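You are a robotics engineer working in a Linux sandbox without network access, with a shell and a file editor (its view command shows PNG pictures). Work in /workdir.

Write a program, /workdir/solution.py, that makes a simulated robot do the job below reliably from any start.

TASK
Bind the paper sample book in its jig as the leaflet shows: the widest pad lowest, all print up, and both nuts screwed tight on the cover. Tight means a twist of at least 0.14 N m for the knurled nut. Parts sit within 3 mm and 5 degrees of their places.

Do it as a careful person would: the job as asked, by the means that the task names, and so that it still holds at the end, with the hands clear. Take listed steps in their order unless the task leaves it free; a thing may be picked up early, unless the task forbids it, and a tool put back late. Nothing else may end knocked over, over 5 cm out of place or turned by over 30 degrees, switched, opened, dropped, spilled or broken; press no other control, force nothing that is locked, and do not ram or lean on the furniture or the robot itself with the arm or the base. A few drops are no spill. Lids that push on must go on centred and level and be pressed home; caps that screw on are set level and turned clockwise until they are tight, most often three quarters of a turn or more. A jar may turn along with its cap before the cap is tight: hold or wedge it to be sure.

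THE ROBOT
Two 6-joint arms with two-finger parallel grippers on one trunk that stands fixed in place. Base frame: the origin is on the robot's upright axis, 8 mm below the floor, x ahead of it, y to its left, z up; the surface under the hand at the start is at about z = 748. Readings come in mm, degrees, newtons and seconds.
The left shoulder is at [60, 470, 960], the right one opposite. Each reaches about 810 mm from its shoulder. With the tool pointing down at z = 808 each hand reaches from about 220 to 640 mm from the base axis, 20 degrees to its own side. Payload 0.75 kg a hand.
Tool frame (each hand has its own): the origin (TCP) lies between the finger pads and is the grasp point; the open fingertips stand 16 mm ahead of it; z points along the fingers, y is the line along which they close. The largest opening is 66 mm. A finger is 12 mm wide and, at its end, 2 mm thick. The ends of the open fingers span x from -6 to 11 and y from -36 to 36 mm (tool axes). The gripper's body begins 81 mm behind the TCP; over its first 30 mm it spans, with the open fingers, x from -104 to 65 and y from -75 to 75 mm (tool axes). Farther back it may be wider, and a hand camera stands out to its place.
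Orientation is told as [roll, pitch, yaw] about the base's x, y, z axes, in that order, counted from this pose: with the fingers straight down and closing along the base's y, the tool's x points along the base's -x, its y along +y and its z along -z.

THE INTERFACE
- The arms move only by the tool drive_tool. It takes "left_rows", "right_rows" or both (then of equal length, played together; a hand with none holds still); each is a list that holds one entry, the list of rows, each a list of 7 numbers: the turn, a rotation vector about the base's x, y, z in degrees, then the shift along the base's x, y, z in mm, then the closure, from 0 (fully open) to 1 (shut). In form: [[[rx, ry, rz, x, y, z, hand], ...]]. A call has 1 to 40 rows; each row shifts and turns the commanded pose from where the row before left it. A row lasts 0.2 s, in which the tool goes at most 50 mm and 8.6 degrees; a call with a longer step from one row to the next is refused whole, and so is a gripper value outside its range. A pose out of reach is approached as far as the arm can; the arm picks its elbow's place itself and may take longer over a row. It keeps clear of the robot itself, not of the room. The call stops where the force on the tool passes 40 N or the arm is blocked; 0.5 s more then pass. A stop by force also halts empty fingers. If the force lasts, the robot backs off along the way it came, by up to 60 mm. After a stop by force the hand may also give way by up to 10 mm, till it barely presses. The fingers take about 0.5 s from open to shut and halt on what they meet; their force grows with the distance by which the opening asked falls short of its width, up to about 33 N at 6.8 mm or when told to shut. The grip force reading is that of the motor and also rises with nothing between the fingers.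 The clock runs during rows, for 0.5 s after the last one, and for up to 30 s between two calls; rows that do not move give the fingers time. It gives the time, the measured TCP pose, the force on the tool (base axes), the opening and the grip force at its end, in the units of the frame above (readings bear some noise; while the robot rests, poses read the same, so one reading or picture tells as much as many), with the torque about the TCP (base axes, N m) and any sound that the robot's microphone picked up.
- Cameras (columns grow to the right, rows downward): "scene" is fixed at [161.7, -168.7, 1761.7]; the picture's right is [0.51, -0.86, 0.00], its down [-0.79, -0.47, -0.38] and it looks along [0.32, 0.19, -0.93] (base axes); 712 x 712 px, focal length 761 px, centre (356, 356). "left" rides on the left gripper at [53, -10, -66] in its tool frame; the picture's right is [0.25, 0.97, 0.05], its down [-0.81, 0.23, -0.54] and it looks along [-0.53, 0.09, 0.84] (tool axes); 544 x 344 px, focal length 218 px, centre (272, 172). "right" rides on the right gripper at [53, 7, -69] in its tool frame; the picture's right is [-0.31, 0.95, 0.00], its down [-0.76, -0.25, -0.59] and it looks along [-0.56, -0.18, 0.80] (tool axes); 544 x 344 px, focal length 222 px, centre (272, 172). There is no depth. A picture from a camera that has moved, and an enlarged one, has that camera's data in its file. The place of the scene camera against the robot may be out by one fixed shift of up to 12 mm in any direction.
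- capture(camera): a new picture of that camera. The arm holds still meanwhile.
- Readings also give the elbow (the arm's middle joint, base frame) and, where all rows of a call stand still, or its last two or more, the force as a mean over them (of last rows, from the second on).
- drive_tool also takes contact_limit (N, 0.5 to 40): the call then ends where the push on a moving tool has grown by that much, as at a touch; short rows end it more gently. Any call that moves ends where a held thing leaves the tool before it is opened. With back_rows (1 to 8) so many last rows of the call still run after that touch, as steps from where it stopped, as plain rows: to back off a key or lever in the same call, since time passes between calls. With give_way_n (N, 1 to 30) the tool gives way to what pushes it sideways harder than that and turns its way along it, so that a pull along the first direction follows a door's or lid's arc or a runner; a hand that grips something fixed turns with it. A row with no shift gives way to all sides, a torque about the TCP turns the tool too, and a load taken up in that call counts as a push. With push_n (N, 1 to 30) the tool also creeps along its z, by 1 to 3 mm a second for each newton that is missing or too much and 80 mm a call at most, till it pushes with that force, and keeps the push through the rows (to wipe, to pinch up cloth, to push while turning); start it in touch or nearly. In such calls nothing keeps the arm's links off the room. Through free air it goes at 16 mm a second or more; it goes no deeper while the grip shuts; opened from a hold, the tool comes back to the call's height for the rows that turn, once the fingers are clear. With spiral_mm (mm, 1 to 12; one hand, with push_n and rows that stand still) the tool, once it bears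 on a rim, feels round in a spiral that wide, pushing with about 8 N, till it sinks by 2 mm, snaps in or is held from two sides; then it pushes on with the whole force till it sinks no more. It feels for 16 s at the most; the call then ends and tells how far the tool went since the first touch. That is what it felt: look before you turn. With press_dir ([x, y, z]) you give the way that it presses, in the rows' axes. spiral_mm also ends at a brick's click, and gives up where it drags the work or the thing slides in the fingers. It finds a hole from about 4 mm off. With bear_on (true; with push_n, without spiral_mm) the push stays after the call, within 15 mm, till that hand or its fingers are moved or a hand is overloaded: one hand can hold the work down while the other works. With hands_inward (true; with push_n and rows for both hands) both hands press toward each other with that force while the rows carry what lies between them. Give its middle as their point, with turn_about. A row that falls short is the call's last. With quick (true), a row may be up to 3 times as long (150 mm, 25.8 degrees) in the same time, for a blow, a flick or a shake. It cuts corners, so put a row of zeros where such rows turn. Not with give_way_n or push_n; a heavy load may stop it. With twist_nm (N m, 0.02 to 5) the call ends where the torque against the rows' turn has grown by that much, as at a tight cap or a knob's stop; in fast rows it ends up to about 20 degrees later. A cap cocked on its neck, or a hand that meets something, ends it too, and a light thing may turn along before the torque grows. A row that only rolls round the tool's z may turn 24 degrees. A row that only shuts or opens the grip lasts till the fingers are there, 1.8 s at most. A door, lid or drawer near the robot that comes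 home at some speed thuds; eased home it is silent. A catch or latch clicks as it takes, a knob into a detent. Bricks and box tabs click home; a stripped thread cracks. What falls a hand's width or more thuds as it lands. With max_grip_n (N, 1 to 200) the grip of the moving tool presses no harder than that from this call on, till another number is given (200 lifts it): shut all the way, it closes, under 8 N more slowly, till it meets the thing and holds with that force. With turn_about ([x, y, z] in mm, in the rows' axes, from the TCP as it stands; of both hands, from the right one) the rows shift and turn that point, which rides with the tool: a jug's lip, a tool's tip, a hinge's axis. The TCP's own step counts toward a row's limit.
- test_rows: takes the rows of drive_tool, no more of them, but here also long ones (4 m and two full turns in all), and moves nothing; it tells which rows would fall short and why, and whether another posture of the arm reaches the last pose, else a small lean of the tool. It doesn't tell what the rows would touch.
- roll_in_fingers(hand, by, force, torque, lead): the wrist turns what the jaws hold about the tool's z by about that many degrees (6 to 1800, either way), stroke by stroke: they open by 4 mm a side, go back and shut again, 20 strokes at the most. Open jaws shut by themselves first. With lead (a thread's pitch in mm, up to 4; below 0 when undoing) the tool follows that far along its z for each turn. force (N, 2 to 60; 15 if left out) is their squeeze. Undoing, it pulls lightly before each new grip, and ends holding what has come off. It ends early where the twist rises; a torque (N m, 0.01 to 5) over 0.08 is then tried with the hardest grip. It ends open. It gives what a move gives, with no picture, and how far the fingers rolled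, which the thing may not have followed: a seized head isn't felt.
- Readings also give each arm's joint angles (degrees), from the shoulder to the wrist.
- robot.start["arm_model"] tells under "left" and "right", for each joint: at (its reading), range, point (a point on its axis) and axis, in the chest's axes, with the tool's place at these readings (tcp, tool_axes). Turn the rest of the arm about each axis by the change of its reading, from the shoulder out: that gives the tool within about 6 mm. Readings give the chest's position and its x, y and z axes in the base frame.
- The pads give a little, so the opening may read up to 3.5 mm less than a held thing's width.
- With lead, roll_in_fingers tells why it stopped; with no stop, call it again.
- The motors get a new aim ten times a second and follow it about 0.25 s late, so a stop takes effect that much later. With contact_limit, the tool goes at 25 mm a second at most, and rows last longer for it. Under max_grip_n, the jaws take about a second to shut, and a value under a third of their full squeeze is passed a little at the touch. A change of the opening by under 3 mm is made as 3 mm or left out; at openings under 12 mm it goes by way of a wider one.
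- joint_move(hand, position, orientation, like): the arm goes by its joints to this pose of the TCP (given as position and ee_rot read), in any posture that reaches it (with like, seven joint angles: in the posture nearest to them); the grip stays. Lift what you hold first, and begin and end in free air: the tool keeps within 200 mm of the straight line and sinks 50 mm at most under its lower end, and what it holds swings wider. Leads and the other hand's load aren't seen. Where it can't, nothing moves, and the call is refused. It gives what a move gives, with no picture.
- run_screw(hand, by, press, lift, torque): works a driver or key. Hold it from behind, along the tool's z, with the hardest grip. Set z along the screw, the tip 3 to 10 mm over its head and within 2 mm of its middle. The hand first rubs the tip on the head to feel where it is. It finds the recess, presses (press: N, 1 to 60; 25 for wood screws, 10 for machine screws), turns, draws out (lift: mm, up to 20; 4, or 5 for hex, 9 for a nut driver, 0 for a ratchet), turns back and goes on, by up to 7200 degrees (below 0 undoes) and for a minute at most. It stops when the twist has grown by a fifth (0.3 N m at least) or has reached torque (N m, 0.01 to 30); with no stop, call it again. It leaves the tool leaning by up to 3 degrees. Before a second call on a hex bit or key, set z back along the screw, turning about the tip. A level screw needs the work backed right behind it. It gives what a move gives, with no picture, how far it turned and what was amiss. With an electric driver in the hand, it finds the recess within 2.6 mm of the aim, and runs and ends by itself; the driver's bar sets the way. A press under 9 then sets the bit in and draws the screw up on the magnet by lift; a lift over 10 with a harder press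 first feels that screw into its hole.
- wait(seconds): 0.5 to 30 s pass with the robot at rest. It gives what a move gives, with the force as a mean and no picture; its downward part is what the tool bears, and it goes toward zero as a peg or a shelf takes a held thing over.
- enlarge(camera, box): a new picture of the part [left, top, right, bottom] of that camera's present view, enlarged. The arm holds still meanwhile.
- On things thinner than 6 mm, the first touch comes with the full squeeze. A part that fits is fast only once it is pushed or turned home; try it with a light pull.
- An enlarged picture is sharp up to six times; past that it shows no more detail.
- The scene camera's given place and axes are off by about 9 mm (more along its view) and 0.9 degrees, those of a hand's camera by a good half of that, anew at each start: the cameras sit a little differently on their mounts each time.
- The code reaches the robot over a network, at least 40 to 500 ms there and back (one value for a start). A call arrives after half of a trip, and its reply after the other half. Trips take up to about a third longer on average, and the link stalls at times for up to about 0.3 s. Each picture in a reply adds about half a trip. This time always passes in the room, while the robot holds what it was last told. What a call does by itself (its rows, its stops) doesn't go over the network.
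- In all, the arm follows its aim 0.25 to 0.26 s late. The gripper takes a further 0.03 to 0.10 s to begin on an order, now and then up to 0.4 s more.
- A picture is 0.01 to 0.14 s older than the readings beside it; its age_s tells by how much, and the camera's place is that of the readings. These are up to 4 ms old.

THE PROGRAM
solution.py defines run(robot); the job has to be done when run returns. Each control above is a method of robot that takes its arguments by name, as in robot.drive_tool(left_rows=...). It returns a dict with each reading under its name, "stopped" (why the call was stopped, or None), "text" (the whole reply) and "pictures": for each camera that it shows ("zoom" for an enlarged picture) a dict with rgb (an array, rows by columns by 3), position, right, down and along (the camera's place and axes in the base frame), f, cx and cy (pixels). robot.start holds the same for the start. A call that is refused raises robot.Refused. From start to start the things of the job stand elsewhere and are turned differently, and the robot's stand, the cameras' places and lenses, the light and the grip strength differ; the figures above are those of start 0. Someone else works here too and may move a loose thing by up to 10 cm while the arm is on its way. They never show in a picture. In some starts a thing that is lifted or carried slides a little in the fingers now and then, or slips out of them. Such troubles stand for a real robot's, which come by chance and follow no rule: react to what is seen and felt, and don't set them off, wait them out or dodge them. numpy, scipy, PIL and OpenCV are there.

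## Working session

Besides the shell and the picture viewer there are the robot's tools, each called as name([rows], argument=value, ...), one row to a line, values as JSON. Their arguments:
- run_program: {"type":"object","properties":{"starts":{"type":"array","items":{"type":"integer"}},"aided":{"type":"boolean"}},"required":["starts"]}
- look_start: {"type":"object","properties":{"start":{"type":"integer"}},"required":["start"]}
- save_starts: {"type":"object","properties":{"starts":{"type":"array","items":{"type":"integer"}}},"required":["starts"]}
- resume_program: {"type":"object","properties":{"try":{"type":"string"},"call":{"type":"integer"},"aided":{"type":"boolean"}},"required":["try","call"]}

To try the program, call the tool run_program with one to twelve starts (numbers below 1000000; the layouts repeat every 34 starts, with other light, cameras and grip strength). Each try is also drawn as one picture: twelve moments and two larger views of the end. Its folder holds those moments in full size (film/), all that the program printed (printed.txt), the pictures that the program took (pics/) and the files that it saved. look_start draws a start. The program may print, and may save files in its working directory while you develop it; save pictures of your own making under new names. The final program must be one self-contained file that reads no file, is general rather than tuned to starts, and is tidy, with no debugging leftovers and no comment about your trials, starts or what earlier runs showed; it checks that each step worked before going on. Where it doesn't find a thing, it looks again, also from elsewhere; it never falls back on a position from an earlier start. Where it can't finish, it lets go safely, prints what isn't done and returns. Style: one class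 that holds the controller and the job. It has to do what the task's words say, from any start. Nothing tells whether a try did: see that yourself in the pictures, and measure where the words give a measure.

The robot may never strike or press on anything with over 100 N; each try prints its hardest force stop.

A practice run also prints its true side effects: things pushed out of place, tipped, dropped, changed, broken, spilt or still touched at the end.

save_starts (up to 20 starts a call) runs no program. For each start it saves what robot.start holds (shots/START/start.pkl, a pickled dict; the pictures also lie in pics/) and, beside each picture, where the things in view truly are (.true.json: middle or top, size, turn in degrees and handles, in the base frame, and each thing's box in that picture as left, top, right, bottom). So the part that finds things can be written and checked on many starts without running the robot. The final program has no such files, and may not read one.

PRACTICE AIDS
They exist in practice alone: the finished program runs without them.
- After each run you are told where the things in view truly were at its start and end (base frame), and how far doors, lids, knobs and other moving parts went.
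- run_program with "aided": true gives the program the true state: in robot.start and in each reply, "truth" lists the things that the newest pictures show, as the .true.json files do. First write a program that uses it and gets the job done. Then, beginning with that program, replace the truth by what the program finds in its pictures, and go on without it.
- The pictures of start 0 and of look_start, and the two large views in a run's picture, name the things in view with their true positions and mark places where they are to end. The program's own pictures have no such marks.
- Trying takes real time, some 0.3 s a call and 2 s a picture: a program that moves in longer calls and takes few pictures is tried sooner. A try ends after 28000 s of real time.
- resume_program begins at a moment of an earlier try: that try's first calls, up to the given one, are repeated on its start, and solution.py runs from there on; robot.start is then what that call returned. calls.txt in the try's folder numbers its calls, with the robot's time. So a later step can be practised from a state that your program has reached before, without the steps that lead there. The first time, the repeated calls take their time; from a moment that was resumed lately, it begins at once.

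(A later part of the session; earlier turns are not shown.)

```bash
cd /workdir && cat src/a_head.py src/b_arm.py
```

```text
"""Binds the paper sample book: four pads and the cover go over the posts, two nuts hold them.

The arms' readings are off by degrees, so each arm is first calibrated against the jig with its own
camera. Things are found by colour and measured by fitting their edges. Poses are 4 x 4 matrices;
lengths are in mm and angles in degrees.
"""
from functools import partial
from itertools import product
from types import SimpleNamespace as Record

import cv2
import numpy as np
from numpy.linalg import inv, norm
from scipy import ndimage
from scipy.spatial.transform import Rotation

X, Y, Z = np.eye(3)

# The arm.
UPPER_ARM, ELBOW_OFFSET, FOREARM, HAND = 300.0, 60.0, 300.0, 199.7
JOINT_LOW = np.array([-100, -80, 30, -150, 15, -171])
JOINT_HIGH = np.array([100, 66, 165, 150, 122, 171])
PARKED = np.array([-10.0, -25, 105, 0, 95, 0])
FULL_OPENING = 66.0
FRICTION = 2.5  # The upward force that a freely sinking hand reads.
FINGERTIP = np.array([3.4, 0, 16])
# By how much a joint's reading passes its command when it has turned backward, and forward.
TRAIL = np.array([[0.2, 2.9, 0.8, 0.2, 0.25, 0.15], [-0.15, 0.25, 0.05, -0.2, -0.25, -0.15]])
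STIFFNESS = np.array([750, 4600, 4000, 180, 650, 180])  # N mm for each degree.
# The front upper edge of the robot's beam (x, z), and balls in the tool's frame that have to keep off it.
BEAM, BALLS, BALL_RADII = np.array([154, 834]), np.array([[-87, 0, -130], [0, 0, -71]]), np.array([60, 100])
# How far the joints' readings, the arm's base and the camera's mount may be off.
CALIBRATION_DOUBT = np.array([[1, 1, 1, 2, 2, 2], [1, 1, 1, 0.1, 0.1, 0.1], [0.8, 0.8, 1, 0.3, 0.3, 0.2]])

# The things at full size; their common scale is measured. A thing's frame lies in the middle of its
# lower face, x along it and y toward the edge with the holes. The jig's lies in its upper face.
PLATE = (230.0, 100.0, 8.0)
BOARD = (160.0, 56.0, 4.0)
POST_X, POST_Y, POST_TOP, POST_RADIUS, COVER_TOP = 55.0, 17.0, 56.0, 2.5, 48.0
HOLE_INSET, HOLE_RADIUS, NUT_BORE, NUT_HEAD = 11.0, 3.25, 2.8, 10.0
SIZES = {"blue": (160.0, 56.0, 10.0), "green": (160.0, 50.0, 10.0), "yellow": (160.0, 44.0, 10.0),
         "pink": (160.0, 38.0, 10.0), "dark": (160.0, 32.0, 4.0), "brass": (22.0, 22.0, 14.0)}
NAMES = {"blue": "blue pad", "green": "green pad", "yellow": "yellow pad", "pink": "pink pad",
         "dark": "front cover", "brass": "nut"}
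LEAFLET_LEAN = 30.0
# How far the table reaches before the jig, and how near the wall may be behind it.
TABLE_FRONT, WALL = 195.0, 338.0

PITCH, YAW_STEP = 0.8, 5
PRESS = 4.5  # N; it keeps the book down in the jig while a nut is turned.
# The nuts need 0.14 N m; the wrist's friction adds about 0.03 to a reading.
SEATING_TWIST, FIRM_TWIST, FIRM_READINGS = 0.11, 0.185, 6
CARRY_HEIGHT, REGRASP_COST = 45.0, 2.0

# Redness, yellowness and lightness against the table's (logarithms), and how much each may differ.
TINTS = {"table": ((0, 0, -0.1), (0.07, 0.09, 0.22)),
         "blue": ((-0.08, -0.11, 0.32), (0.11, 0.18, 0.16)),
         "green": ((-0.18, 0.36, 0.23), (0.11, 0.15, 0.30)),
         "yellow": ((0.19, 0.95, 0.36), (0.10, 0.28, 0.25)),
         "pink": ((0.45, 0.24, 0.39), (0.16, 0.15, 0.30)),
         "dark": ((0.13, 0.20, -0.62), (0.10, 0.12, 0.30)),
         "brass": ((0.33, 1.25, -0.35), (0.15, 0.42, 0.6)),
         "wood": ((0.37, 0.72, 0.02), (0.14, 0.25, 0.30)),
         "white": ((0.15, 0.25, 0.68), (0.12, 0.15, 0.28))}

# The map of the table: its first cell, its cells' size and their number.
MAP_ORIGIN, MAP_CELL, MAP_SHAPE = np.array([130.0, -620.0]), 2.0, (360, 620)
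UNSEEN = 9.0
FAINT = (0.12, 0.35)


def pose(shift=(0, 0, 0), turn=(0, 0, 0)):
    """The pose with this origin and this rotation vector."""
    matrix = np.eye(4)
    matrix[:3, :3] = cv2.Rodrigues(np.radians(np.asarray(turn, float)))[0]
    matrix[:3, 3] = shift
    return matrix


def turned(axis, angle):
    return pose(turn=axis * angle)


def from_vector(vector):
    return pose(vector[:3], vector[3:])


def to_vector(matrix):
    return np.r_[matrix[:3, 3], Rotation.from_matrix(matrix[:3, :3]).as_rotvec(degrees=True)]


def apply(matrix, points):
    return np.asarray(points) @ matrix[:3, :3].T + matrix[:3, 3]


def unit(vectors):
    return vectors / np.maximum(norm(vectors, axis=-1, keepdims=True), 1e-9)


def grid(*axes):
    return np.array(list(product(*axes)), float)


def edge(start, end, inward, count, side=(0, 0, 0)):
    """Samples of an edge, each four points: on it, along it, inside it, and at its side's foot."""
    points = np.linspace(start, end, count)
    along = 0.1 * unit(points[-1] - points[0])
    return np.stack([points, points + along, points + inward, points + side], 1)


# In the tool's frame: corners around one shut finger, and points on the gripper's body and the wrist.
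FINGER = np.vstack([grid((-2.5, 9.5), (-1, 3.5), (17,)), grid((-17, 18.5), (3, 21), (-25,)),
                    grid((-28, 29), (6, 34), (-58,)), grid((-28, 29), (6, 34), (-80,))])
BODY = np.vstack([grid(np.linspace(-28, 28, 5), np.linspace(-68, 68, 9), (-58,)),
                  grid((-30, 0, 30), np.linspace(-75, 75, 11), (-81, -130)),
                  grid((40, 52, 65), np.linspace(-40, 40, 7), (-66, -100)),
                  grid(np.linspace(-104, -40, 6), np.linspace(-32, 32, 6), (-97,)),
                  grid((-120,), (-32, 0, 32), (-123, -145)), grid((-45, 45), (-45, 45), (-170, -230))])


class BookBinder:
    """Controls both arms and does the job."""

    def __init__(self, robot):
        self.robot = robot
        self.arms = [self.new_arm("left", -1), self.new_arm("right", 1)]
        self.scale = 0.96
        self.table = 742.0
        self.jig = self.leaflet = None
        self.sightings = []
        self.cast = np.zeros(3)
        self.stack = BOARD[2]
        self.map = np.full(MAP_SHAPE + (3,), UNSEEN, np.float32)
        self.cells = MAP_ORIGIN + MAP_CELL * np.moveaxis(np.indices(MAP_SHAPE), 0, -1)

    def new_arm(self, name, side):
        start = self.robot.start
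        picture = start["pictures"][name]
        arm = Record(name=name, side=side, shoulder=np.array([60.0, -470 * side, 960]),
                     offsets=np.zeros(6), base=np.eye(4), mount_error=np.eye(4), finger_fit=np.eye(4),
                     mount=inv(self.read_pose(start, name)) @ self.picture_pose(picture),
                     closure=0.0, parked=False, held=None, table_tint=None)
        self.read(arm, start)
        arm.command = arm.joints - TRAIL.mean(0)
        arm.wide = self.new_view(arm, picture)
        return arm

    # ---- The arms' geometry ----

    @staticmethod
    def read_pose(reply, name):
        tool = pose(reply[name + "_position"])
        tool[:3, :3] = Rotation.from_euler("xyz", reply[name + "_ee_rot"], degrees=True).as_matrix()
        return tool @ turned(Y, 180)

    def read(self, arm, reply):
        tool = self.read_pose(reply, arm.name)
        arm.joints, arm.opening = self.inverse(arm, tool), reply[arm.name + "_opening"]
        arm.force, arm.torque = reply[arm.name + "_force"][2], -tool[:3, 2] @ reply[arm.name + "_torque"]

    @staticmethod
    def forward(arm, joints):
        """The tool's pose as the robot reckons it from these joint angles."""
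        waist, shoulder, elbow, forearm, wrist, roll = joints
        return (pose(arm.shoulder, Z * arm.side * waist) @ turned(Y, shoulder)
                @ pose((ELBOW_OFFSET, 0, UPPER_ARM), Y * (elbow - 90))
                @ pose(X * FOREARM, X * arm.side * forearm) @ turned(Y, wrist)
                @ turned(X, arm.side * roll) @ pose(X * HAND, Y * 90))

    @staticmethod
    def inverse(arm, tool):
        """Undoes forward; for a pose out of reach the elbow comes out straight."""
        wrist = tool[:3, 3] - HAND * tool[:3, 2] - arm.shoulder
        span, upper = norm(wrist), np.hypot(UPPER_ARM, ELBOW_OFFSET)
        crook = np.arctan2(ELBOW_OFFSET, UPPER_ARM)
        bend, lift = np.arccos(np.clip([(span ** 2 - upper ** 2 - FOREARM ** 2) / (2 * upper * FOREARM),
                                        (span ** 2 + upper ** 2 - FOREARM ** 2) / (2 * upper * span)], -1, 1))
        waist, shoulder, elbow = np.degrees([np.arctan2(wrist[1], wrist[0]),
                                             np.arccos(wrist[2] / span) - lift - crook, bend + crook])
        rest = turned(Y, 90 - shoulder - elbow) @ turned(Z, -waist) @ tool
        return np.r_[arm.side * waist, shoulder, elbow,
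                     np.degrees([arm.side * np.arctan2(rest[1, 2], -rest[2, 2]), np.arccos(rest[0, 2]),
                                 arm.side * np.arctan2(rest[0, 1], -rest[0, 0])])]

    def tool(self, arm, joints=None):
        """The tool's true pose at these readings, or now."""
        return arm.base @ self.forward(arm, (arm.joints if joints is None else joints) + arm.offsets)

    def solve(self, arm, tool):
        """The readings at which the tool truly has this pose."""
        return self.inverse(arm, inv(arm.base) @ tool) - arm.offsets

    def strain(self, arm, tool):
        """A cost that grows toward the joints' limits and the robot's body and is infinite past them."""
        joints = self.solve(arm, tool)
        room = np.minimum(joints - JOINT_LOW, JOINT_HIGH - joints) / [5, 4, 10, 20, 8, 5]
        if room.min() > 0 and tool[0, 3] < 400:
            balls = apply(self.forward(arm, joints), BALLS)[:, ::2]
            room = np.r_[room, (norm(np.maximum(balls - BEAM, 0), axis=1) - BALL_RADII) / 8]
        return np.exp(-room).sum() if room.min() > 0 else np.inf

    # ---- Keeping clear ----

    def clearance(self, points):
        """How far the points keep above the table's things, and how far from the leaflet and the wall."""
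        level = np.where(np.abs(points[:, 1]) > 520, 125.0, 22.0)
        if self.jig is not None:
            local = apply(inv(self.jig), points) / self.scale
            on_book = (np.abs(local[:, :2]) < (88, 36)).all(1)
            at_post = np.hypot(np.abs(local[:, 0]) - POST_X, local[:, 1] - POST_Y) < 14
            level[on_book] = (PLATE[2] + max(self.stack, 12)) * self.scale
            level[at_post] = (PLATE[2] + POST_TOP + 6) * self.scale
        return (points[:, 2] - self.table - level).min(), self.back_gap(points).min()

    def back_gap(self, points):
        if self.leaflet is None:
            return 545 + 0.55 * (points[:, 2] - self.table) - points[:, 0]
        across, back, up = apply(inv(self.leaflet.pose), points).T
        lean = np.radians(LEAFLET_LEAN)
        gap = np.max([np.abs(across) - self.leaflet.width / 2, up - self.leaflet.height,
                      up * np.sin(lean) - back * np.cos(lean)], 0)
        return np.minimum(gap, WALL - apply(inv(self.jig), points)[:, 1])

    def route(self, arm, start, goal, height):
        """Joint angles from start to goal that keep the hand and its load over height and off the leaflet."""
        tips = grid((-1, 10), (-36, 36), (16,))
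        if arm.held:
            tips = np.vstack([tips, apply(arm.held.pose, self.outline(arm.held.kind))])
        count = int(np.abs((goal - start) / [4, 4, 5, 6, 6, 7]).max()) + 3
        tools = [self.tool(arm, joints) for joints in np.linspace(start, goal, count)]
        needs = np.zeros((count, 3))
        for need, tool in zip(needs, tools):
            body, ends = apply(tool, BODY), apply(tool, tips)
            need[2] = max(0, self.table + height - ends[:, 2].min(), 15 - self.clearance(body)[0],
                          12 - self.clearance(ends)[0])
            while need[0] < 250 and self.back_gap(np.vstack([body, ends]) + need * [-1, 0, 1]).min() < 15:
                need[0] += 5
        apart = np.abs(np.subtract.outer(np.arange(count), np.arange(count)))
        needs = (needs[None] - 12 * np.maximum(apart - 1, 0)[..., None]).max(1) * [-1, 0, 1]
        path = [self.solve(arm, pose(need) @ tool) for need, tool in zip(needs, tools)]
        path = np.unwrap([start] + path, period=360, axis=0)[1:]
        return list(np.clip(path, JOINT_LOW - 3, JOINT_HIGH + 3)) + [goal]

    # ---- Moving ----

    def drive(self, arm, commands, speed=220.0, **options):
        """Sends the arm through these joint commands; tells whether nothing stopped it."""
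        rows, joints, ahead = [], arm.command, list(commands)[::-1]
        while ahead:
            start, end = self.forward(arm, joints), self.forward(arm, ahead[-1])
            turn, shift = to_vector(end @ inv(start))[3:], end[:3, 3] - start[:3, 3]
            count = np.ceil(max(norm(shift) / (0.2 * speed), norm(turn) / 8.4))
            if count > 1:
                ahead.append(joints + (ahead[-1] - joints) / count)
            else:
                joints = ahead.pop()
                rows.append((np.r_[turn, shift, arm.closure].tolist(), joints))
        rows += [([0.0] * 6 + [arm.closure], joints)] * 2
        for first in range(0, len(rows), 40):
            batch, steps = zip(*rows[first:first + 40])
            reply = self.robot.drive_tool(**{arm.name + "_rows": [list(batch)]}, **options)
            self.read(arm, reply)
            arm.command = steps[-1]
            if reply["stopped"] or "out of reach" in reply["text"]:
                arm.command = arm.joints - TRAIL[1]
                return False
        return True

    def follow(self, arm, path, press=0.0, **options):
        """Leads the readings along a path, commanding each joint ahead by as much as it trails or gives."""
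        path = np.array(path)
        forward = 0.5 + 0.5 * np.clip(np.diff([arm.joints, *path], axis=0) / 0.15, -1, 1)
        if press:
            forward[:, 1] = np.minimum(2 * forward[:, 1], 1)
        trail = (1 - forward) * TRAIL[0] + forward * TRAIL[1]
        if press:
            levers = [[(self.tool(arm, joints + turn) - self.tool(arm, joints))[2, 3] for turn in np.eye(6)]
                      for joints in path]
            return self.drive(arm, path - trail - press * np.degrees(levers) / STIFFNESS, **options)
        free = self.drive(arm, [arm.joints - 0.7 * trail[0] - 0.3 * TRAIL.mean(0), *(path - trail)], **options)
        arm.command = (arm.command + self.slack_command(arm)) / 2
        return free

    @staticmethod
    def slack_command(arm):
        """The command nearest to the present one that leaves a free arm at its readings."""
        return np.clip(arm.command, arm.joints - TRAIL[0], arm.joints - TRAIL[1])

    def line(self, arm, goal, speed=100.0, **options):
        """Moves the tool straight to a pose."""
        start = self.tool(arm)
        change = to_vector(inv(start) @ goal)
        count = int(max(norm(change[:3]) / 20, norm(change[3:]) / 6)) + 1
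        path = [self.solve(arm, start @ from_vector(change * (k + 1) / count)) for k in range(count)]
        path = np.unwrap([arm.joints] + path, period=360, axis=0)[1:]
        return self.follow(arm, np.clip(path, JOINT_LOW - [3, 3, 12, 3, 3, 3], JOINT_HIGH + 3), speed=speed, **options)

    def lower(self, arm, goal, step=3.0, press=5.0):
        """Goes on down to a pose in steps that undo the drift; gives the height that is left.

        It ends early where the tool presses with about that force, or falls far behind its command.
        """
        height, behind, free = (self.tool(arm) - goal)[2, 3], 0.0, True
        while height > 0.5 and free and behind < 3 * press and (behind < 2 or arm.force < FRICTION + press):
            down = min(step, height + 1)
            here, ahead = (self.solve(arm, pose(Z * level) @ goal) for level in (height, height - down))
            command = arm.command + ahead - here + 0.5 * (here - arm.joints)
            if ahead[1] > here[1]:
                command[1] = max(command[1], min(ahead[1], arm.joints[1] + 0.3) - 3 * TRAIL[1, 1])
            free = self.drive(arm, [command])
            height, before = (self.tool(arm) - goal)[2, 3], height
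            behind = max(0.0, behind + down + height - before)
        return height

    def travel(self, arm, goal, height=90.0):
        """Moves the tool through free air to a pose, once the other arm is out of the way."""
        for other in self.arms:
            if other is not arm:
                self.park(other)
        arm.parked = False
        return self.cross(arm, self.solve(arm, goal), height)

    def cross(self, arm, joints, height):
        return self.follow(arm, self.route(arm, arm.joints, joints, height))

    def park(self, arm):
        if not arm.parked:
            arm.parked = self.cross(arm, PARKED, 160.0) or self.cross(arm, PARKED, 160.0)

    def relax(self, arm):
        """Takes back the part of the command that only presses."""
        self.drive(arm, [(3 * self.slack_command(arm) + arm.joints - TRAIL.mean(0)) / 4])

    def spread(self, arm, opening):
        arm.closure = float(np.clip(1 - opening / FULL_OPENING, 0, 1))
        self.drive(arm, [])
```

```bash
cd /workdir && cat src/c_see.py src/d_fit.py
```

```text
    # ---- Pictures ----

    @staticmethod
    def picture_pose(picture):
        axes = np.transpose([picture["right"], picture["down"], picture["along"]])
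        return pose(picture["position"], Rotation.from_matrix(axes).as_rotvec(degrees=True))

    def new_view(self, arm, picture):
        view = Record(arm=arm, rgb=np.asarray(picture["rgb"], np.float32), focal=picture["f"],
                      centre=np.array([picture["cx"], picture["cy"]]) - 0.5,
                      joints=self.inverse(arm, self.picture_pose(picture) @ inv(arm.mount)))
        view.free = np.zeros(view.rgb.shape[:2], np.uint8)
        view.free[3:-3, 3:-3] = 1
        return view

    def camera(self, view):
        """The true pose of the camera that took this view."""
        return self.tool(view.arm, view.joints) @ view.arm.mount @ view.arm.mount_error

    def look(self, arm, points=None, margin=12):
        """Takes a picture, enlarged on the points if any are given, and masks the fingers in it."""
        mount = arm.mount @ arm.mount_error
        if points is None:
            picture = self.robot.capture(camera=arm.name)["pictures"][arm.name]
        else:
            spots = self.pixels(arm.wide, apply(inv(self.tool(arm) @ mount), points))
            size = np.array(arm.wide.free.shape[::-1])
            low = np.clip(spots.min(0) - margin, 0, size - 50)
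            high = np.clip(spots.max(0) + margin, low + 50, size)
            box = [int(value) for value in (*low, *high)]
            picture = self.robot.enlarge(camera=arm.name, box=box)["pictures"]["zoom"]
        view = self.new_view(arm, picture)
        arm.joints = view.joints
        for side in (-1, 1):
            self.blank(view, view.free, apply(inv(mount), (FINGER + Y * arm.opening / 2) * [1, side, 1]))
        return view

    def blank(self, view, mask, corners):
        """Clears the mask where the convex body with these corners (camera's frame) shows."""
        steps = np.linspace(0, 1, 12)[:, None, None, None]
        points = (corners[None] * steps + corners[:, None] * (1 - steps)).reshape(-1, 3)
        spots = self.pixels(view, points[points[:, 2] > 4])
        if len(spots) > 2:
            cv2.fillConvexPoly(mask, cv2.convexHull(np.clip(spots, -2e4, 2e4).astype(np.int32)), 0)

    def viewpoints(self, arm, points, distance):
        """Costs and poses of the tool from which its camera sees the points past the open fingers."""
        target = points.mean(0)
        aims = [turned(Y, angle) @ pose(-arm.mount[:3, 3] * [1, share, 1])
                for angle in (18, 26, 34) for share in (0.3, -0.8)]
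        lenses = inv(aims @ arm.mount @ arm.mount_error)
        found = []
        for lean, heading, yaw in product((0, 15, 30), range(0, 360, 45), range(0, 360, 30)):
            if heading and not lean:
                continue
            sight = pose(target, apply(turned(Z, heading), Y * lean)) @ pose(Z * distance, Z * yaw) @ turned(Y, 180)
            spots = self.pixels(arm.wide, np.array([apply(lens, points) for lens in lenses @ inv(sight)]))
            hidden = 1 - np.minimum(self.sample(arm.window, spots) / 15, 1).mean(1)
            tool = sight @ aims[hidden.argmin()]
            cost = self.strain(arm, tool) + 6 * hidden.min()
            if cost < 1.3 and min(self.clearance(apply(tool, BODY))) > 35:
                found.append((cost + (lean / 30) ** 2, tool))
        return found

    def visit(self, arm, points, distance, unlike=()):
        """Brings the camera over the points, by a short way and from another side than these views, if it can."""
        target = points.mean(0)
        sides = [unit(self.camera(view)[:3, 3] - target) for view in unlike]

        def cost(choice):
            side = unit((choice[1] @ arm.mount)[:3, 3] - target)
            return (choice[0] + norm(self.solve(arm, choice[1]) - arm.joints) / 100
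                    + sum(8 * max(0, 0.45 - norm(side - other)) for other in sides))

        choices = self.viewpoints(arm, points, distance)
        return bool(choices) and self.travel(arm, min(choices, key=cost)[1])

    # ---- The map of the table ----

    @staticmethod
    def tint(rgb):
        return np.log(rgb + 6) @ np.array([[1, 0.5, 1 / 3], [-1, 0.5, 1 / 3], [0, -1, 1 / 3]], np.float32)

    def likeness(self, tints, kind):
        middle, spread = TINTS[kind]
        unlike = (tints - middle - self.cast * (kind != "table")) / spread
        return (1 / (1 + (np.square(unlike).sum(-1) / 2.5) ** 3)).astype(np.float32)

    def chart(self, view, slant=1.25):
        """Lays a picture flat on the map, leaving out what the leaflet and the book hide."""
        camera = self.camera(view)
        free = view.free.copy()
        if self.leaflet:
            half, height = self.leaflet.width / 2 + 4, self.leaflet.height
            profile = ((-2, 0), (height * np.tan(np.radians(LEAFLET_LEAN)) - 10, height), (0.75 * height, 0))
            corners = [(x, y, z) for x in (-half, half) for y, z in profile]
            self.blank(view, free, apply(inv(camera) @ self.leaflet.pose, corners))
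        if self.stack == COVER_TOP:
            corners = grid((-82, 82), (-30, 30), (0, POST_TOP + 12)) * self.scale
            self.blank(view, free, apply(inv(camera) @ self.jig, corners))
        ground = np.dstack([self.cells, np.full(MAP_SHAPE, self.table + 9)])
        spots = self.pixels(view, apply(inv(camera), ground))
        rays = ground - camera[:3, 3]
        seen = ((self.sample(free, spots, cv2.INTER_NEAREST) > 0) & (rays @ camera[:3, 2] > 20)
                & (norm(rays[..., :2], axis=2) < -slant * rays[..., 2]))
        tints = self.tint(self.sample(cv2.GaussianBlur(view.rgb, (0, 0), 0.6), spots))
        bare = tints[seen & (np.abs(self.cells - (450, 0)) < (170, 450)).all(2)]
        table = view.arm.table_tint
        if table is None:
            table = view.arm.table_tint = np.median(bare[bare[:, 1] <= np.percentile(bare[:, 1], 60)], 0)
        bare = bare[(np.abs(bare - table) < (0.07, 0.07, 0.6)).all(1)]
        if len(bare) > 500:
            table = np.median(bare, 0)
        tints -= table
        for _ in range(2):
            weight = (seen * self.likeness(tints, "table"))[..., None]
            shade = cv2.blur(cv2.blur(np.dstack([tints * weight, weight]), (75, 75)), (75, 75))
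            tints -= shade[..., :3] / (shade[..., 3:] + 0.05)
        self.map[seen] = tints[seen]
        return seen

    def spot(self, kind, near=None, reach=0.0, count=1):
        """The scores and poses of the places on the map that look most like a thing."""
        likeness = self.likeness(self.map, kind)
        if kind == "brass":
            glare = self.likeness(self.map, "white")
            likeness = (np.maximum(likeness, glare) + 1 - self.likeness(self.map, "table")) / 2
        half = np.array(SIZES.get(kind, PLATE)[:2]) * self.scale / 2
        span = int((norm(half) + 10) / MAP_CELL)
        around = MAP_CELL * np.moveaxis(np.mgrid[-span:span + 1, -span:span + 1], 0, -1)
        yaws = {"wood": range(-108, -71, 3), "brass": (0,)}.get(kind, range(0, 180, 5))
        scores = []
        for yaw in yaws:
            local = np.abs(around @ turned(Z, yaw)[:2, :2])
            outside = norm(local, axis=2) - half[0] if kind == "brass" else (local - half).max(2)
            inside, rim = outside < -1, (outside > 3) & (outside < 10)
            if kind == "wood":
                inside, rim = inside & (outside > -20), rim | (local < (65, 20)).all(2)
            scores.append(cv2.filter2D(likeness, -1, inside / inside.sum() - rim / rim.sum()))
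        score, best = np.max(scores, 0), np.argmax(scores, 0)
        score[np.abs(self.cells[..., 1]) > 520] = -1
        if self.leaflet:
            depth = (self.cells - self.jig[:2, 3]) @ self.jig[:2, 1]
            score[(depth < half[1] - 4 - TABLE_FRONT) | (depth > WALL - 35)] = -1
        if near is not None:
            score[norm(self.cells - near[:2], axis=2) > reach] = -1
        found = []
        for _ in range(count):
            cell = np.unravel_index(score.argmax(), MAP_SHAPE)
            found.append((score[cell], pose((*self.cells[cell], self.table), Z * yaws[best[cell]])))
            score[norm(self.cells - self.cells[cell], axis=2) < half[0] + 8] = -1
        return found

    def survey(self, offset=0.0):
        """Maps the table with both hands' cameras; the first time, also finds the leaflet."""
        views = []
        for arm in sorted(self.arms, key=lambda arm: arm.parked):
            for x, y, pitch, closure in ((430, 130, 0, 1), (250, 130, 12, 1), (250, 330, 12, 1),
                                         (500, 370, 0, 1), (570, 380, 0, 0)):
                arm.closure = closure
                self.travel(arm, pose((x - offset, -arm.side * (y + offset), self.table + 280), Y * (180 + pitch)))
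                views.append(self.look(arm))
        views.sort(key=lambda view: self.camera(view)[0, 3])
        if self.leaflet is None:
            self.find_leaflet(views)
        self.map[:] = UNSEEN
        for slant, view in product((1.4, 0.8), views):
            self.chart(view, slant)

    def find_leaflet(self, views):
        """The leaflet stands where a long, straight, white border begins behind the jig."""
        behind = (np.abs(self.cells - self.jig[:2, 3] - (190, 0)) < (100, 370)).all(2)
        white, tints = np.zeros(MAP_SHAPE, bool), []
        for view in views:
            paper = self.chart(view) & behind & (self.likeness(self.map, "white") > 0.4)
            white |= ndimage.binary_opening(paper, np.ones((2, 4)))
            tints.append(self.map[paper])
        columns = np.flatnonzero(white.any(0))
        border = self.cells[white.argmax(0)[columns], columns]
        best = np.zeros(len(border), bool)
        for yaw in np.radians(np.arange(-15, 15, 0.5)):
            depth = border @ (np.cos(yaw), np.sin(yaw))
            level = np.abs(np.subtract.outer(depth, depth)) < 4
            best = max([best, *level], key=np.count_nonzero)
        runs = np.split(border[best], np.flatnonzero(np.diff(border[best, 1]) > 170) + 1)
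        border = max(runs, key=len)
        if len(border) * MAP_CELL < 200:
            raise RuntimeError("the leaflet was not found")
        line = np.polyfit(border[:, 1], border[:, 0], 1)
        ends = np.array([(np.polyval(line, y), y, self.table) for y in border[[2, -3], 1]])
        width = max(norm(ends[1] - ends[0]) + 4, 395)
        self.leaflet = Record(pose=pose(ends.mean(0), Z * (-90 - np.degrees(np.arctan(line[0])))),
                              width=width, height=0.65 * width)
        self.cast = (np.median(np.vstack(tints), 0) - TINTS["white"][0]) * (1, 1, 0)

    # ---- Fitting edges ----

    @staticmethod
    def pixels(view, points):
        """Where points of the camera's frame lie in its picture."""
        return points[..., :2] / np.maximum(points[..., 2:], 1) * view.focal + view.centre

    @staticmethod
    def sample(image, pixels, method=cv2.INTER_LINEAR):
        pixels = np.clip(pixels, -9999, 9999).astype(np.float32)
        values = cv2.remap(image, pixels.reshape(len(pixels), -1, 2), None, method)
        return values.reshape(pixels.shape[:-1] + image.shape[2:])

    def match_edges(self, view, place, samples, reach, colour=None):
        """Seeks each sample's edge within reach; gives its point, pixel, normal and success."""
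        seen = apply(place, samples)
        spots = self.pixels(view, seen)
        free = self.sample(view.free, spots, cv2.INTER_NEAREST).all(1)
        if free.sum() < 4:
            return np.zeros((0, 8))
        on, ahead, inside, foot = spots[free].transpose(1, 0, 2)
        along = unit(ahead - on)
        normal = along[:, ::-1] * [1, -1]
        normal *= np.sign(((on - inside) * normal).sum(1))[:, None]
        side = np.maximum(((foot - on) * normal).sum(1), 0)[:, None]
        span = max(reach * view.focal / np.median(seen[free, 0, 2]), 2.0)
        step = max(span / 24, 0.5)
        count = int(span / step)
        offsets = np.arange(-count - 4, count + 5) * step

        def profile(start):
            line = start[:, None] + normal[:, None] * offsets[:, None]
            return sum(self.sample(view.rgb, line + k * along[:, None], cv2.INTER_CUBIC)
                       for k in (-1, 0, 1)) / 3

        def rise(values):
            return (values[:, 5:-3] + values[:, 6:-2] - values[:, 2:-6] - values[:, 3:-5]) / 2

        if colour is None:
            own = sum(self.sample(view.rgb, inside + k * along) for k in (-2, 0, 2))[:, None] / 3
            colour = np.median(own, 0)
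            if reach <= 4:
                colour = colour * np.clip(own.sum(2, keepdims=True) / max(colour.sum(), 1), 0.6, 1.8)
        unlike = norm(profile(on) - colour, axis=2)
        lower = (side > 0) * norm(rise(profile(on + side * normal)), axis=2)
        score = (np.sqrt(np.maximum(rise(unlike), 0)) + 0.8 * np.sqrt(lower)) ** 2
        score /= 1 + (unlike[:, :-8] / (15 + 0.2 * norm(colour, axis=-1))) ** 4
        offsets = offsets[4:-4]
        best = 1 + np.argmax((score * np.exp(-0.35 * (offsets / span) ** 2))[:, 1:-1], 1)
        before, peak, after = (score[np.arange(len(on)), best + k] for k in (-1, 0, 1))
        between = np.clip((after - before) / np.maximum(4 * peak - 2 * before - 2 * after, 1e-6), -1, 1)
        found = on + normal * (offsets[best] + step * between)[:, None]
        good = (peak > np.where(side[:, 0] > 0, 14, 7)) & (self.sample(view.free, found + 2 * normal, cv2.INTER_NEAREST) > 0)
        return np.c_[samples[free, 0], found, normal, good]

    def fit(self, model, guess, doubt, views, reaches, start=None, colour=None):
        """Fits a model's edges to (view, camera pose) pairs; doubt is the guess's uncertainty."""
        place = guess if start is None else start
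        prior = np.diag(1 / np.square(doubt, dtype=float))
        for reach in reaches:
            matches = []
            for view, camera in views:
                local = inv(camera) @ place
                matches.append(np.vstack([self.match_edges(view, local, samples, reach, colour)
                                          for samples in model(inv(local)[:3, 3]) if len(samples)]))
            for _ in range(4):
                information, gradient, hits = np.zeros((6, 6)), np.zeros(6), []
                for (view, camera), match in zip(views, matches):
                    local = inv(camera) @ place
                    points, found, normal, good = np.split(match, [3, 5, 7], 1)
                    seen = apply(local, points)
                    density = view.focal / np.maximum(seen[:, 2], 1)
                    miss = ((found - self.pixels(view, seen)) * normal).sum(1)
                    slope = np.c_[normal, -(normal * seen[:, :2]).sum(1) / seen[:, 2]]
                    slope = density[:, None] * slope @ local[:3, :3]
                    slope = np.c_[slope, np.radians(np.cross(points, slope))]
                    noise = np.maximum(0.4, 0.15 * reach * density)
                    weight = good[:, 0] / (noise ** 2 + miss ** 2)
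                    information += slope.T @ (weight[:, None] * slope)
                    gradient += slope.T @ (weight * miss)
                    hits.append(good[:, 0] * (np.abs(miss) < 2.5 * noise))
                gradient -= prior @ to_vector(inv(guess) @ place)
                place = place @ from_vector(np.linalg.solve(information + prior, gradient))
        hits = np.concatenate(hits)
        return Record(pose=place, information=information, hits=hits.sum(),
                      share=hits.sum() / max(len(hits), 1))
```

```bash
cd /workdir && cat src/e_cal.py src/f_pick.py
```

```text
    # ---- Edge models ----

    @staticmethod
    def finger_edges():
        edges = np.vstack([edge((-2.1, 33.2, 14.2), (-17.2, 37.3, -28.8), 4 * X, 20),
                           edge((0.1, 33, 16.1), (6.7, 33, 16.1), -6 * Z, 10),
                           edge((8.65, 36.15, 14.2), (13.3, 45.15, -7.8), -3 * X, 12)])
        return np.vstack([edges, edges * [1, -1, 1]])

    @staticmethod
    def slab_edges(eye, size, top, rounding):
        """The upper edges of a box as seen from the eye, with the sides that show."""
        edges = []
        for (out, along), sign in product(((X, Y), (Y, X)), (-1, 1)):
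            half, length, out = out @ size / 2, along @ size / 2 - 3, out * sign
            side_shows = eye @ out > half
            core = out * (half - rounding) + Z * (top - size[2] + rounding if side_shows else top - rounding)
            grazed = unit(np.cross(along, eye - core))
            limb = core + rounding * grazed * np.sign(grazed @ (out - Z if side_shows else out + Z))
            upper = out * (half - 0.3 * rounding) + Z * (top - 0.3 * rounding) if side_shows else limb
            edges.append(edge(upper - along * length, upper + along * length, -4 * out,
                              int(length / 2.5) + 6, limb - upper))
        return np.vstack(edges)

    @staticmethod
    def circle_edges(middle, radius, inward, count, side=0 * Z, eye=0 * Z):
        angles = np.linspace(0, 2 * np.pi, count, endpoint=False)[:, None]
        out = np.cos(angles) * X + np.sin(angles) * Y
        points = middle + radius * out
        side_shows = ((eye - points) * out).sum(1, keepdims=True) > 0
        return np.stack([points, points + 0.1 * np.cross(Z, out), points - inward * out,
                         points + side * side_shows], 1)

    def holes(self, kind):
        """The middles of a part's holes in its lower face."""
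        if kind == "brass":
            return np.zeros((1, 3))
        return grid((-POST_X, POST_X), (SIZES[kind][1] / 2 - HOLE_INSET,), (0,)) * self.scale

    def outline(self, kind):
        """Points that span a thing."""
        return grid(np.linspace(-0.5, 0.5, 9), (-0.5, 0, 0.5), (0, 1)) * SIZES.get(kind, PLATE) * self.scale

    def model(self, kind, holes=True):
        """The function that gives a thing's edges, in groups of one colour, as seen from a place in its frame."""
        size = np.array(SIZES.get(kind, PLATE)) * self.scale

        def nut(eye):
            bore = NUT_BORE * self.scale
            rim = self.circle_edges(Z * size[2], size[0] / 2 - 0.15, 3, 48, -Z * NUT_HEAD * self.scale, eye)
            mouth = self.circle_edges(0 * Z, bore, 0, 24)
            mouth[:, 2, 2] += 0.35 * size[2]
            through = mouth[:, 0] + (eye - mouth[:, 0]) * size[2] / eye[2]
            return [np.vstack([rim, self.circle_edges(Z * size[2], bore, -2.5, 20)]),
                    mouth[norm(through[:, :2], axis=1) < bore - 0.6]]

        def slab(eye):
            rings = [self.circle_edges(hole + Z * size[2], HOLE_RADIUS * self.scale, -2.5, 20) for hole in self.holes(kind)]
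            return [np.vstack([self.slab_edges(eye, size, size[2], 0.4)] + rings * holes)]

        return {"wood": lambda eye: [self.slab_edges(eye, size, 0, 1.0)], "brass": nut}.get(kind, slab)

    # ---- Calibration ----

    def find_fingers(self, arm, views):
        """Measures how the camera truly sits on the hand from where the open fingers show."""
        edges = apply(inv(arm.mount), self.finger_edges())
        unmasked = [(Record(**{**vars(view), "free": arm.wide.free}), np.eye(4)) for view in views]
        found = self.fit(lambda eye: [edges], np.eye(4), (4, 4, 7, 0.2, 0.2, 0.2), unmasked,
                         (12, 8, 4, 3, 2, 1, 0.6), colour=np.percentile(arm.wide.rgb, 12, (0, 1)))
        if found.share < 0.5:
            raise RuntimeError(f"the {arm.name} camera does not show the fingers")
        arm.mount_error = arm.finger_fit = inv(found.pose)

    def sight_jig(self, view, guess, reaches, share):
        """Measures the jig's plate in a view and, if that much of it fits, calibrates with it."""
        camera = self.camera(view)
        doubt = np.array([1.5, 1.5, 1.5, 0.25, 0.25, 0.3]) * reaches[0]
        found = self.fit(self.model("wood"), guess, doubt, [(view, camera)], reaches)
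        if found.share < share or found.hits < 85:
            return False
        spread = 4 * inv(found.information + 1e-4 * np.eye(6)) + np.diag(np.square([0.15] * 3 + [0.05] * 3))
        self.sightings.append(Record(arm=view.arm, joints=view.joints, jig=inv(camera) @ found.pose,
                                     scale=self.scale, weight=np.linalg.cholesky(inv(spread)).T))
        self.jig = found.pose if self.jig is None else self.jig
        self.adjust()
        return True

    def seek_jig(self, arm):
        """Looks for the jig from where the hand is, without trusting the arm's calibration."""
        view = self.look(arm)
        arm.window = cv2.distanceTransform(view.free, cv2.DIST_L2, 3)
        self.map[:] = UNSEEN
        self.chart(view)
        near, reach = ((470, 0), 260) if self.jig is None else (self.jig[:2, 3], 60)
        guess = self.spot("wood", near, reach)[0][1] @ pose(Z * PLATE[2])
        view = self.look(arm, apply(guess, self.outline("wood")))
        return self.sight_jig(view, guess, (12, 9, 6, 4, 2, 1), 0.72)

    def calibrate(self, arm):
        """Finds the fingers and the jig, then looks at the jig in postures that differ widely."""
        places = [pose((x, -arm.side * y, self.table + 270), Y * 180)
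                  for x, y in ((330, 300), (370, 70), (320, 150), (430, 140), (300, 10))]
        views = [arm.wide]
        for place in places[:2]:
            self.travel(arm, place, 160.0)
            views.append(self.look(arm))
        self.find_fingers(arm, views)
        if not any(self.travel(arm, place, 160.0) and self.seek_jig(arm) for place in places[1:]):
            raise RuntimeError("the jig was not found")
        plate = apply(self.jig, self.outline("wood"))
        postures = np.array([self.solve(arm, tool) for distance in (225, 280)
                             for _, tool in self.viewpoints(arm, plate, distance)])
        used, missing = [arm.joints], 7
        while missing:
            if len(used) > 16:
                raise RuntimeError("the jig could not be measured")
            for _ in range(missing):
                apart = norm((postures[:, None] - used) * [2, 1, 0.7, 1.3, 1.3, 0.6], axis=2).min(1)
                used.append(postures[apart.argmax()])
            tour = used[-missing:]
            while tour:
                nearest = norm(tour - arm.joints, axis=1).argmin()
                self.cross(arm, tour.pop(nearest), 120.0)
                missing -= self.seek_jig(arm)

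    def adjust(self):
        """Finds the jig's pose, the things' scale and the arms' errors that explain all sightings."""
        def misfit(values):
            self.jig, self.scale = pose(values[:3], Z * values[3]), values[4] / 100
            errors = [np.full(6, (self.scale - 0.96) / 0.08)]
            for arm, own in zip(self.arms, values[5:].reshape(2, 3, 6)):
                arm.offsets, arm.base = own[0], from_vector(own[1])
                arm.mount_error = arm.finger_fit @ from_vector(own[2])
                errors += list(own / CALIBRATION_DOUBT)
            for sighting in self.sightings:
                seen = sighting.jig.copy()
                seen[:3, 3] *= self.scale / sighting.scale
                errors.append(sighting.weight @ to_vector(inv(self.jig) @ self.camera(sighting) @ seen))
            return np.array(errors)

        values = np.r_[self.jig[:3, 3], to_vector(self.jig)[5], 100 * self.scale]
        for arm in self.arms:
            values = np.r_[values, arm.offsets, to_vector(arm.base), to_vector(inv(arm.finger_fit) @ arm.mount_error)]
        for tolerance in (1000, 20, 8, 4, 3):
            error = misfit(values)
            weight = 1 / np.hypot(1, norm(error, axis=1, keepdims=True) / tolerance)
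            weight[:-len(self.sightings)] = 1
            slope = [(weight * (misfit(values + step) - error)).ravel() / 0.01 for step in 0.01 * np.eye(len(values))]
            values = values - np.linalg.lstsq(np.transpose(slope), (weight * error).ravel(), rcond=None)[0]
        misfit(values)
        self.table = self.jig[2, 3] - PLATE[2] * self.scale

    # ---- Finding and picking up ----

    def find(self, kind, near):
        """Measures the pose of a loose thing; of two nuts, the one nearer to a place."""
        for offset in (0.0, 40.0, None):
            places = [(score, place) for score, place in self.spot(kind, count=4) if score > FAINT[kind == "brass"]]
            for _, place in sorted(places, key=lambda found: norm(found[1][:3, 3] - near) / 3000 - min(found[0], 0.7)):
                found = self.inspect(kind, place)
                if found is not None:
                    return found
            if offset is not None:
                self.survey(offset)
        raise RuntimeError(f"the {NAMES[kind]} was not found")

    def inspect(self, kind, place):
        """Looks at a place from two sides; gives the thing's pose if it is there or close by."""
        arm = min(self.arms, key=lambda arm: norm(place[:3, 3] - arm.shoulder) + 60 * arm.parked)
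        arm.closure = 0.0
        for _ in range(3):
            if not self.visit(arm, apply(place, self.outline(kind)), 250):
                return None
            self.chart(self.look(arm))
            before, (here, around) = place, (self.spot(kind, place[:3, 3], reach)[0] for reach in (15, 130))
            score, place = around if here[0] < 0.7 * around[0] else here
            if score < FAINT[kind == "brass"]:
                return None
            if norm(place[:3, 3] - before[:3, 3]) > 30:
                continue
            points = apply(place @ pose(6 * Z), self.outline(kind))
            views = [self.look(arm, points, 16)]
            self.visit(arm, points, 190, unlike=views)
            views.append(self.look(arm, points, 24))
            found = self.measure(kind, place, [(view, self.camera(view)) for view in views])
            if found.share > 0.6:
                return found.pose
        return None

    def measure(self, kind, place, views):
        """Fits a thing that lies near a place, maybe raised or tilted, and either way round."""
        if kind == "brass":
            return self.fit(self.model(kind), place, (8, 8, 8, 1, 1, 0.01), views, (8, 5, 3, 1.5, 1))
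        starts = [place @ pose(Z * rise, Y * tilt) for rise, tilt in ((0, 0), (12, 0), (12, 10), (12, -10))]
        rough = max((self.fit(self.model(kind, holes=False), place @ pose(6 * Z), (10, 10, 10, 8, 8, 5), views,
                              (10, 7, 4, 2, 1), start) for start in starts), key=lambda found: found.hits)
        return max((self.fit(self.model(kind), rough.pose @ turned(Z, yaw), (2,) * 6, views, (1.5, 1))
                    for yaw in (0, 180)), key=lambda found: found.hits)

    @staticmethod
    def grasp(kind, yaw, lean, along):
        """The tool's pose in a thing's frame; a lean sends the wrist toward the tool's -x."""
        height = {"brass": 7.0, "dark": 0.5}.get(kind, 2.0) + abs(lean) / 15
        return turned(Z, yaw) @ pose((along, 0, height), X * 180) @ turned(Y, lean) @ pose(-FINGERTIP)

    def grasps(self, kind):
        choices = product((0,), range(0, 36, 5), (0,)) if kind == "brass" else product(
            (0, 180), range(-5, 36, 5), range(-36, 37, 9))
        return [(((lean - 12) / 40) ** 2 + (along / 45) ** 2, self.grasp(kind, yaw, lean, along))
                for yaw, lean, along in choices]

    def effort(self, arm, kind, grasp, place, on_book=False):
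        """The least cost of holding a thing at a place, and the pose of the thing for it."""
        best = (np.inf, place)
        beside = grid((-8, 0, 8), np.outer((-1, 1), SIZES[kind][1] * self.scale / 2 + np.array([4, 8, 12])).ravel(), (16,))
        for yaw in range(0, 360, 15 if kind == "brass" else 360):
            thing = place @ turned(Z, yaw)
            tool = thing @ grasp
            cost = self.strain(arm, tool)
            if cost < best[0]:
                cost = max(cost, self.strain(arm, thing @ pose(50 * Z) @ grasp))
                gap = min(self.clearance(apply(tool, BODY)))
                cost += np.exp(1 - gap / 6) if gap > 3 else np.inf
            if cost < best[0] and not on_book:
                cells = (apply(tool, beside + X * FINGERTIP[0])[:, :2] - MAP_ORIGIN) / MAP_CELL
                tints = self.sample(self.map, cells[:, ::-1], cv2.INTER_NEAREST)
                cost += 4 * (1 - np.maximum(self.likeness(tints, "table"), self.likeness(tints, kind)).mean())
            best = min(best, (cost, thing), key=lambda choice: choice[0])
        return best

    def options(self, kind, place, on_book=False):
        return [Record(arm=arm, grasp=grasp, cost=own / 2 + cost, place=thing)
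                for arm, (own, grasp) in product(self.arms, self.grasps(kind))
                for cost, thing in [self.effort(arm, kind, grasp, place, on_book)]]

    def free_places(self, kind):
        """Poses on the bare table in which a thing can be laid down and taken anew."""
        bare = ndimage.binary_closing(self.likeness(self.map, "table") > 0.3)
        room = cv2.distanceTransform(bare.astype(np.uint8), cv2.DIST_L2, 3) * MAP_CELL
        places, outline = [], self.outline(kind)
        for x, y, yaw in product(range(240, 620, 20), range(-400, 401, 25), range(0, 360, 360 if kind == "brass" else 30)):
            place = pose((x, y, self.table), Z * yaw) @ pose(turn=to_vector(self.jig)[3:])
            cells = (apply(place, outline)[:, :2] - MAP_ORIGIN) / MAP_CELL
            if self.sample(room, cells[:, ::-1]).min() > 14:
                places.append(place)
        return [places[index] for index in np.random.default_rng(len(places)).permutation(len(places))[:250]]

    def plan(self, kind, place, seat):
        """A grasp that takes a thing to its seat, or else one and the place where it changes grip."""
        starts, ends = self.options(kind, place), self.options(kind, seat, True)
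        start, end = min(zip(starts, ends), key=lambda pair: pair[0].cost + pair[1].cost)
        best = Record(cost=start.cost + end.cost, take=start, goal=end.place, direct=True)
        starts, ends = ([option for arm in self.arms for option in sorted(
            (option for option in options if option.arm is arm and option.cost < np.inf),
            key=lambda option: option.cost)[:12]] for options in (starts, ends))
        if starts and ends and best.cost > REGRASP_COST:
            for stop in self.free_places(kind):
                first = min(((option.cost + cost, option, goal) for option in starts
                             for cost, goal in [self.effort(option.arm, kind, option.grasp, stop)]), key=lambda c: c[0])
                cost = REGRASP_COST + first[0]
                if cost < best.cost:
                    cost += min(option.cost + self.effort(option.arm, kind, option.grasp, stop)[0] for option in ends)
                if cost < best.cost:
                    best = Record(cost=cost, take=first[1], goal=first[2], direct=False)
        if best.cost == np.inf:
            raise RuntimeError(f"the {NAMES[kind]} cannot be reached")
        return best

    def pick(self, kind, take):
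        """Takes a thing up; tells whether it is in the hand."""
        arm, place, grasp = take.arm, take.place, take.grasp
        width = SIZES[kind][1] * self.scale
        arm.closure = 0.0
        self.travel(arm, place @ pose(50 * Z) @ grasp, 60.0)
        for height, opening, reaches in ((50, FULL_OPENING, (7, 4, 2, 1)), (22, width + 12, (3, 1.5, 0.7))):
            arm.closure = max(0.0, 1 - opening / FULL_OPENING)
            self.line(arm, place @ pose(height * Z) @ grasp)
            view = self.look(arm, apply(place, self.outline(kind)), 24)
            found = self.fit(self.model(kind), place, np.multiply(self.freedom(kind), (4, 4, 1, 1, 1, 2)),
                             [(view, self.camera(view))], reaches)
            if found.share < 0.5:
                return False
            place = found.pose
        self.lower(arm, place @ grasp, 5.0, 8.0)
        self.relax(arm)
        self.spread(arm, 0)
        arm.held = Record(kind=kind, pose=inv(self.tool(arm)) @ place)
        arm.held.pose[1, 3] = 0
        if self.holds(arm):
            self.line(arm, pose(40 * Z) @ self.tool(arm))
            if self.holds(arm) and self.measure_held(arm):
                return True
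            if self.holds(arm):
                self.line(arm, place @ pose(3 * Z) @ grasp)
        self.let_go(arm)
        return False

    @staticmethod
    def freedom(kind):
        """A nut's turn about its own axis does not show."""
        return (1, 1, 1, 1, 1, 0.001 if kind == "brass" else 1)

    def holds(self, arm, kind=None):
        """Whether the fingers stand as far apart as the thing is wide, less what their pads give."""
        return abs(arm.opening + 1.1 - SIZES[kind or arm.held.kind][1] * self.scale) < 3

    def measure_held(self, arm):
        """Measures how the thing sits in the fingers; tells whether that worked."""
        held = arm.held
        views = [(self.look(arm, apply(self.tool(arm) @ held.pose, self.outline(held.kind)), 24), arm.mount @ arm.mount_error)]
        doubt = np.multiply(self.freedom(held.kind), (5, 1, 3, 3, 5, 1))
        found = max((self.fit(self.model(held.kind), held.pose, doubt, views, reaches)
                     for reaches in ((2, 1, 0.5), (10, 6, 3, 1.5, 1, 0.5))), key=lambda found: found.hits)
        if found.share > 0.45:
            held.pose = found.pose
        return found.share > 0.45

    def let_go(self, arm):
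        self.relax(arm)
        self.spread(arm, SIZES[arm.held.kind][1] * self.scale + 12)
        arm.held = None
        self.line(arm, pose(45 * Z) @ self.tool(arm))

    def lay_down(self, arm, place):
        if self.travel(arm, pose(30 * Z) @ place @ inv(arm.held.pose), CARRY_HEIGHT):
            self.measure_held(arm)
            self.line(arm, pose(12 * Z) @ place @ inv(arm.held.pose))
        if self.holds(arm):
            self.lower(arm, place @ inv(arm.held.pose), 5.0)
        self.let_go(arm)

    def fetch(self, kind, seat):
        """Gets a thing into a hand that can bring it to its seat; gives that arm and the seat's pose for it."""
        place = None
        for _ in range(8):
            place = self.find(kind, seat[:3, 3]) if place is None else place
            plan = self.plan(kind, place, seat)
            if self.pick(kind, plan.take):
                self.wipe(kind, place)
                if plan.direct:
                    return plan.take.arm, plan.goal
                self.lay_down(plan.take.arm, plan.goal)
                place = plan.goal
            place = self.inspect(kind, place)
        raise RuntimeError(f"the {NAMES[kind]} could not be picked up")

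    def wipe(self, kind, place):
        """Takes a thing off the map."""
        local = np.abs((self.cells - place[:2, 3]) @ place[:2, :2])
        self.map[(local < np.array(SIZES[kind][:2]) / 2 + 8).all(2) & (self.likeness(self.map, "wood") < 0.5)] = 0
```

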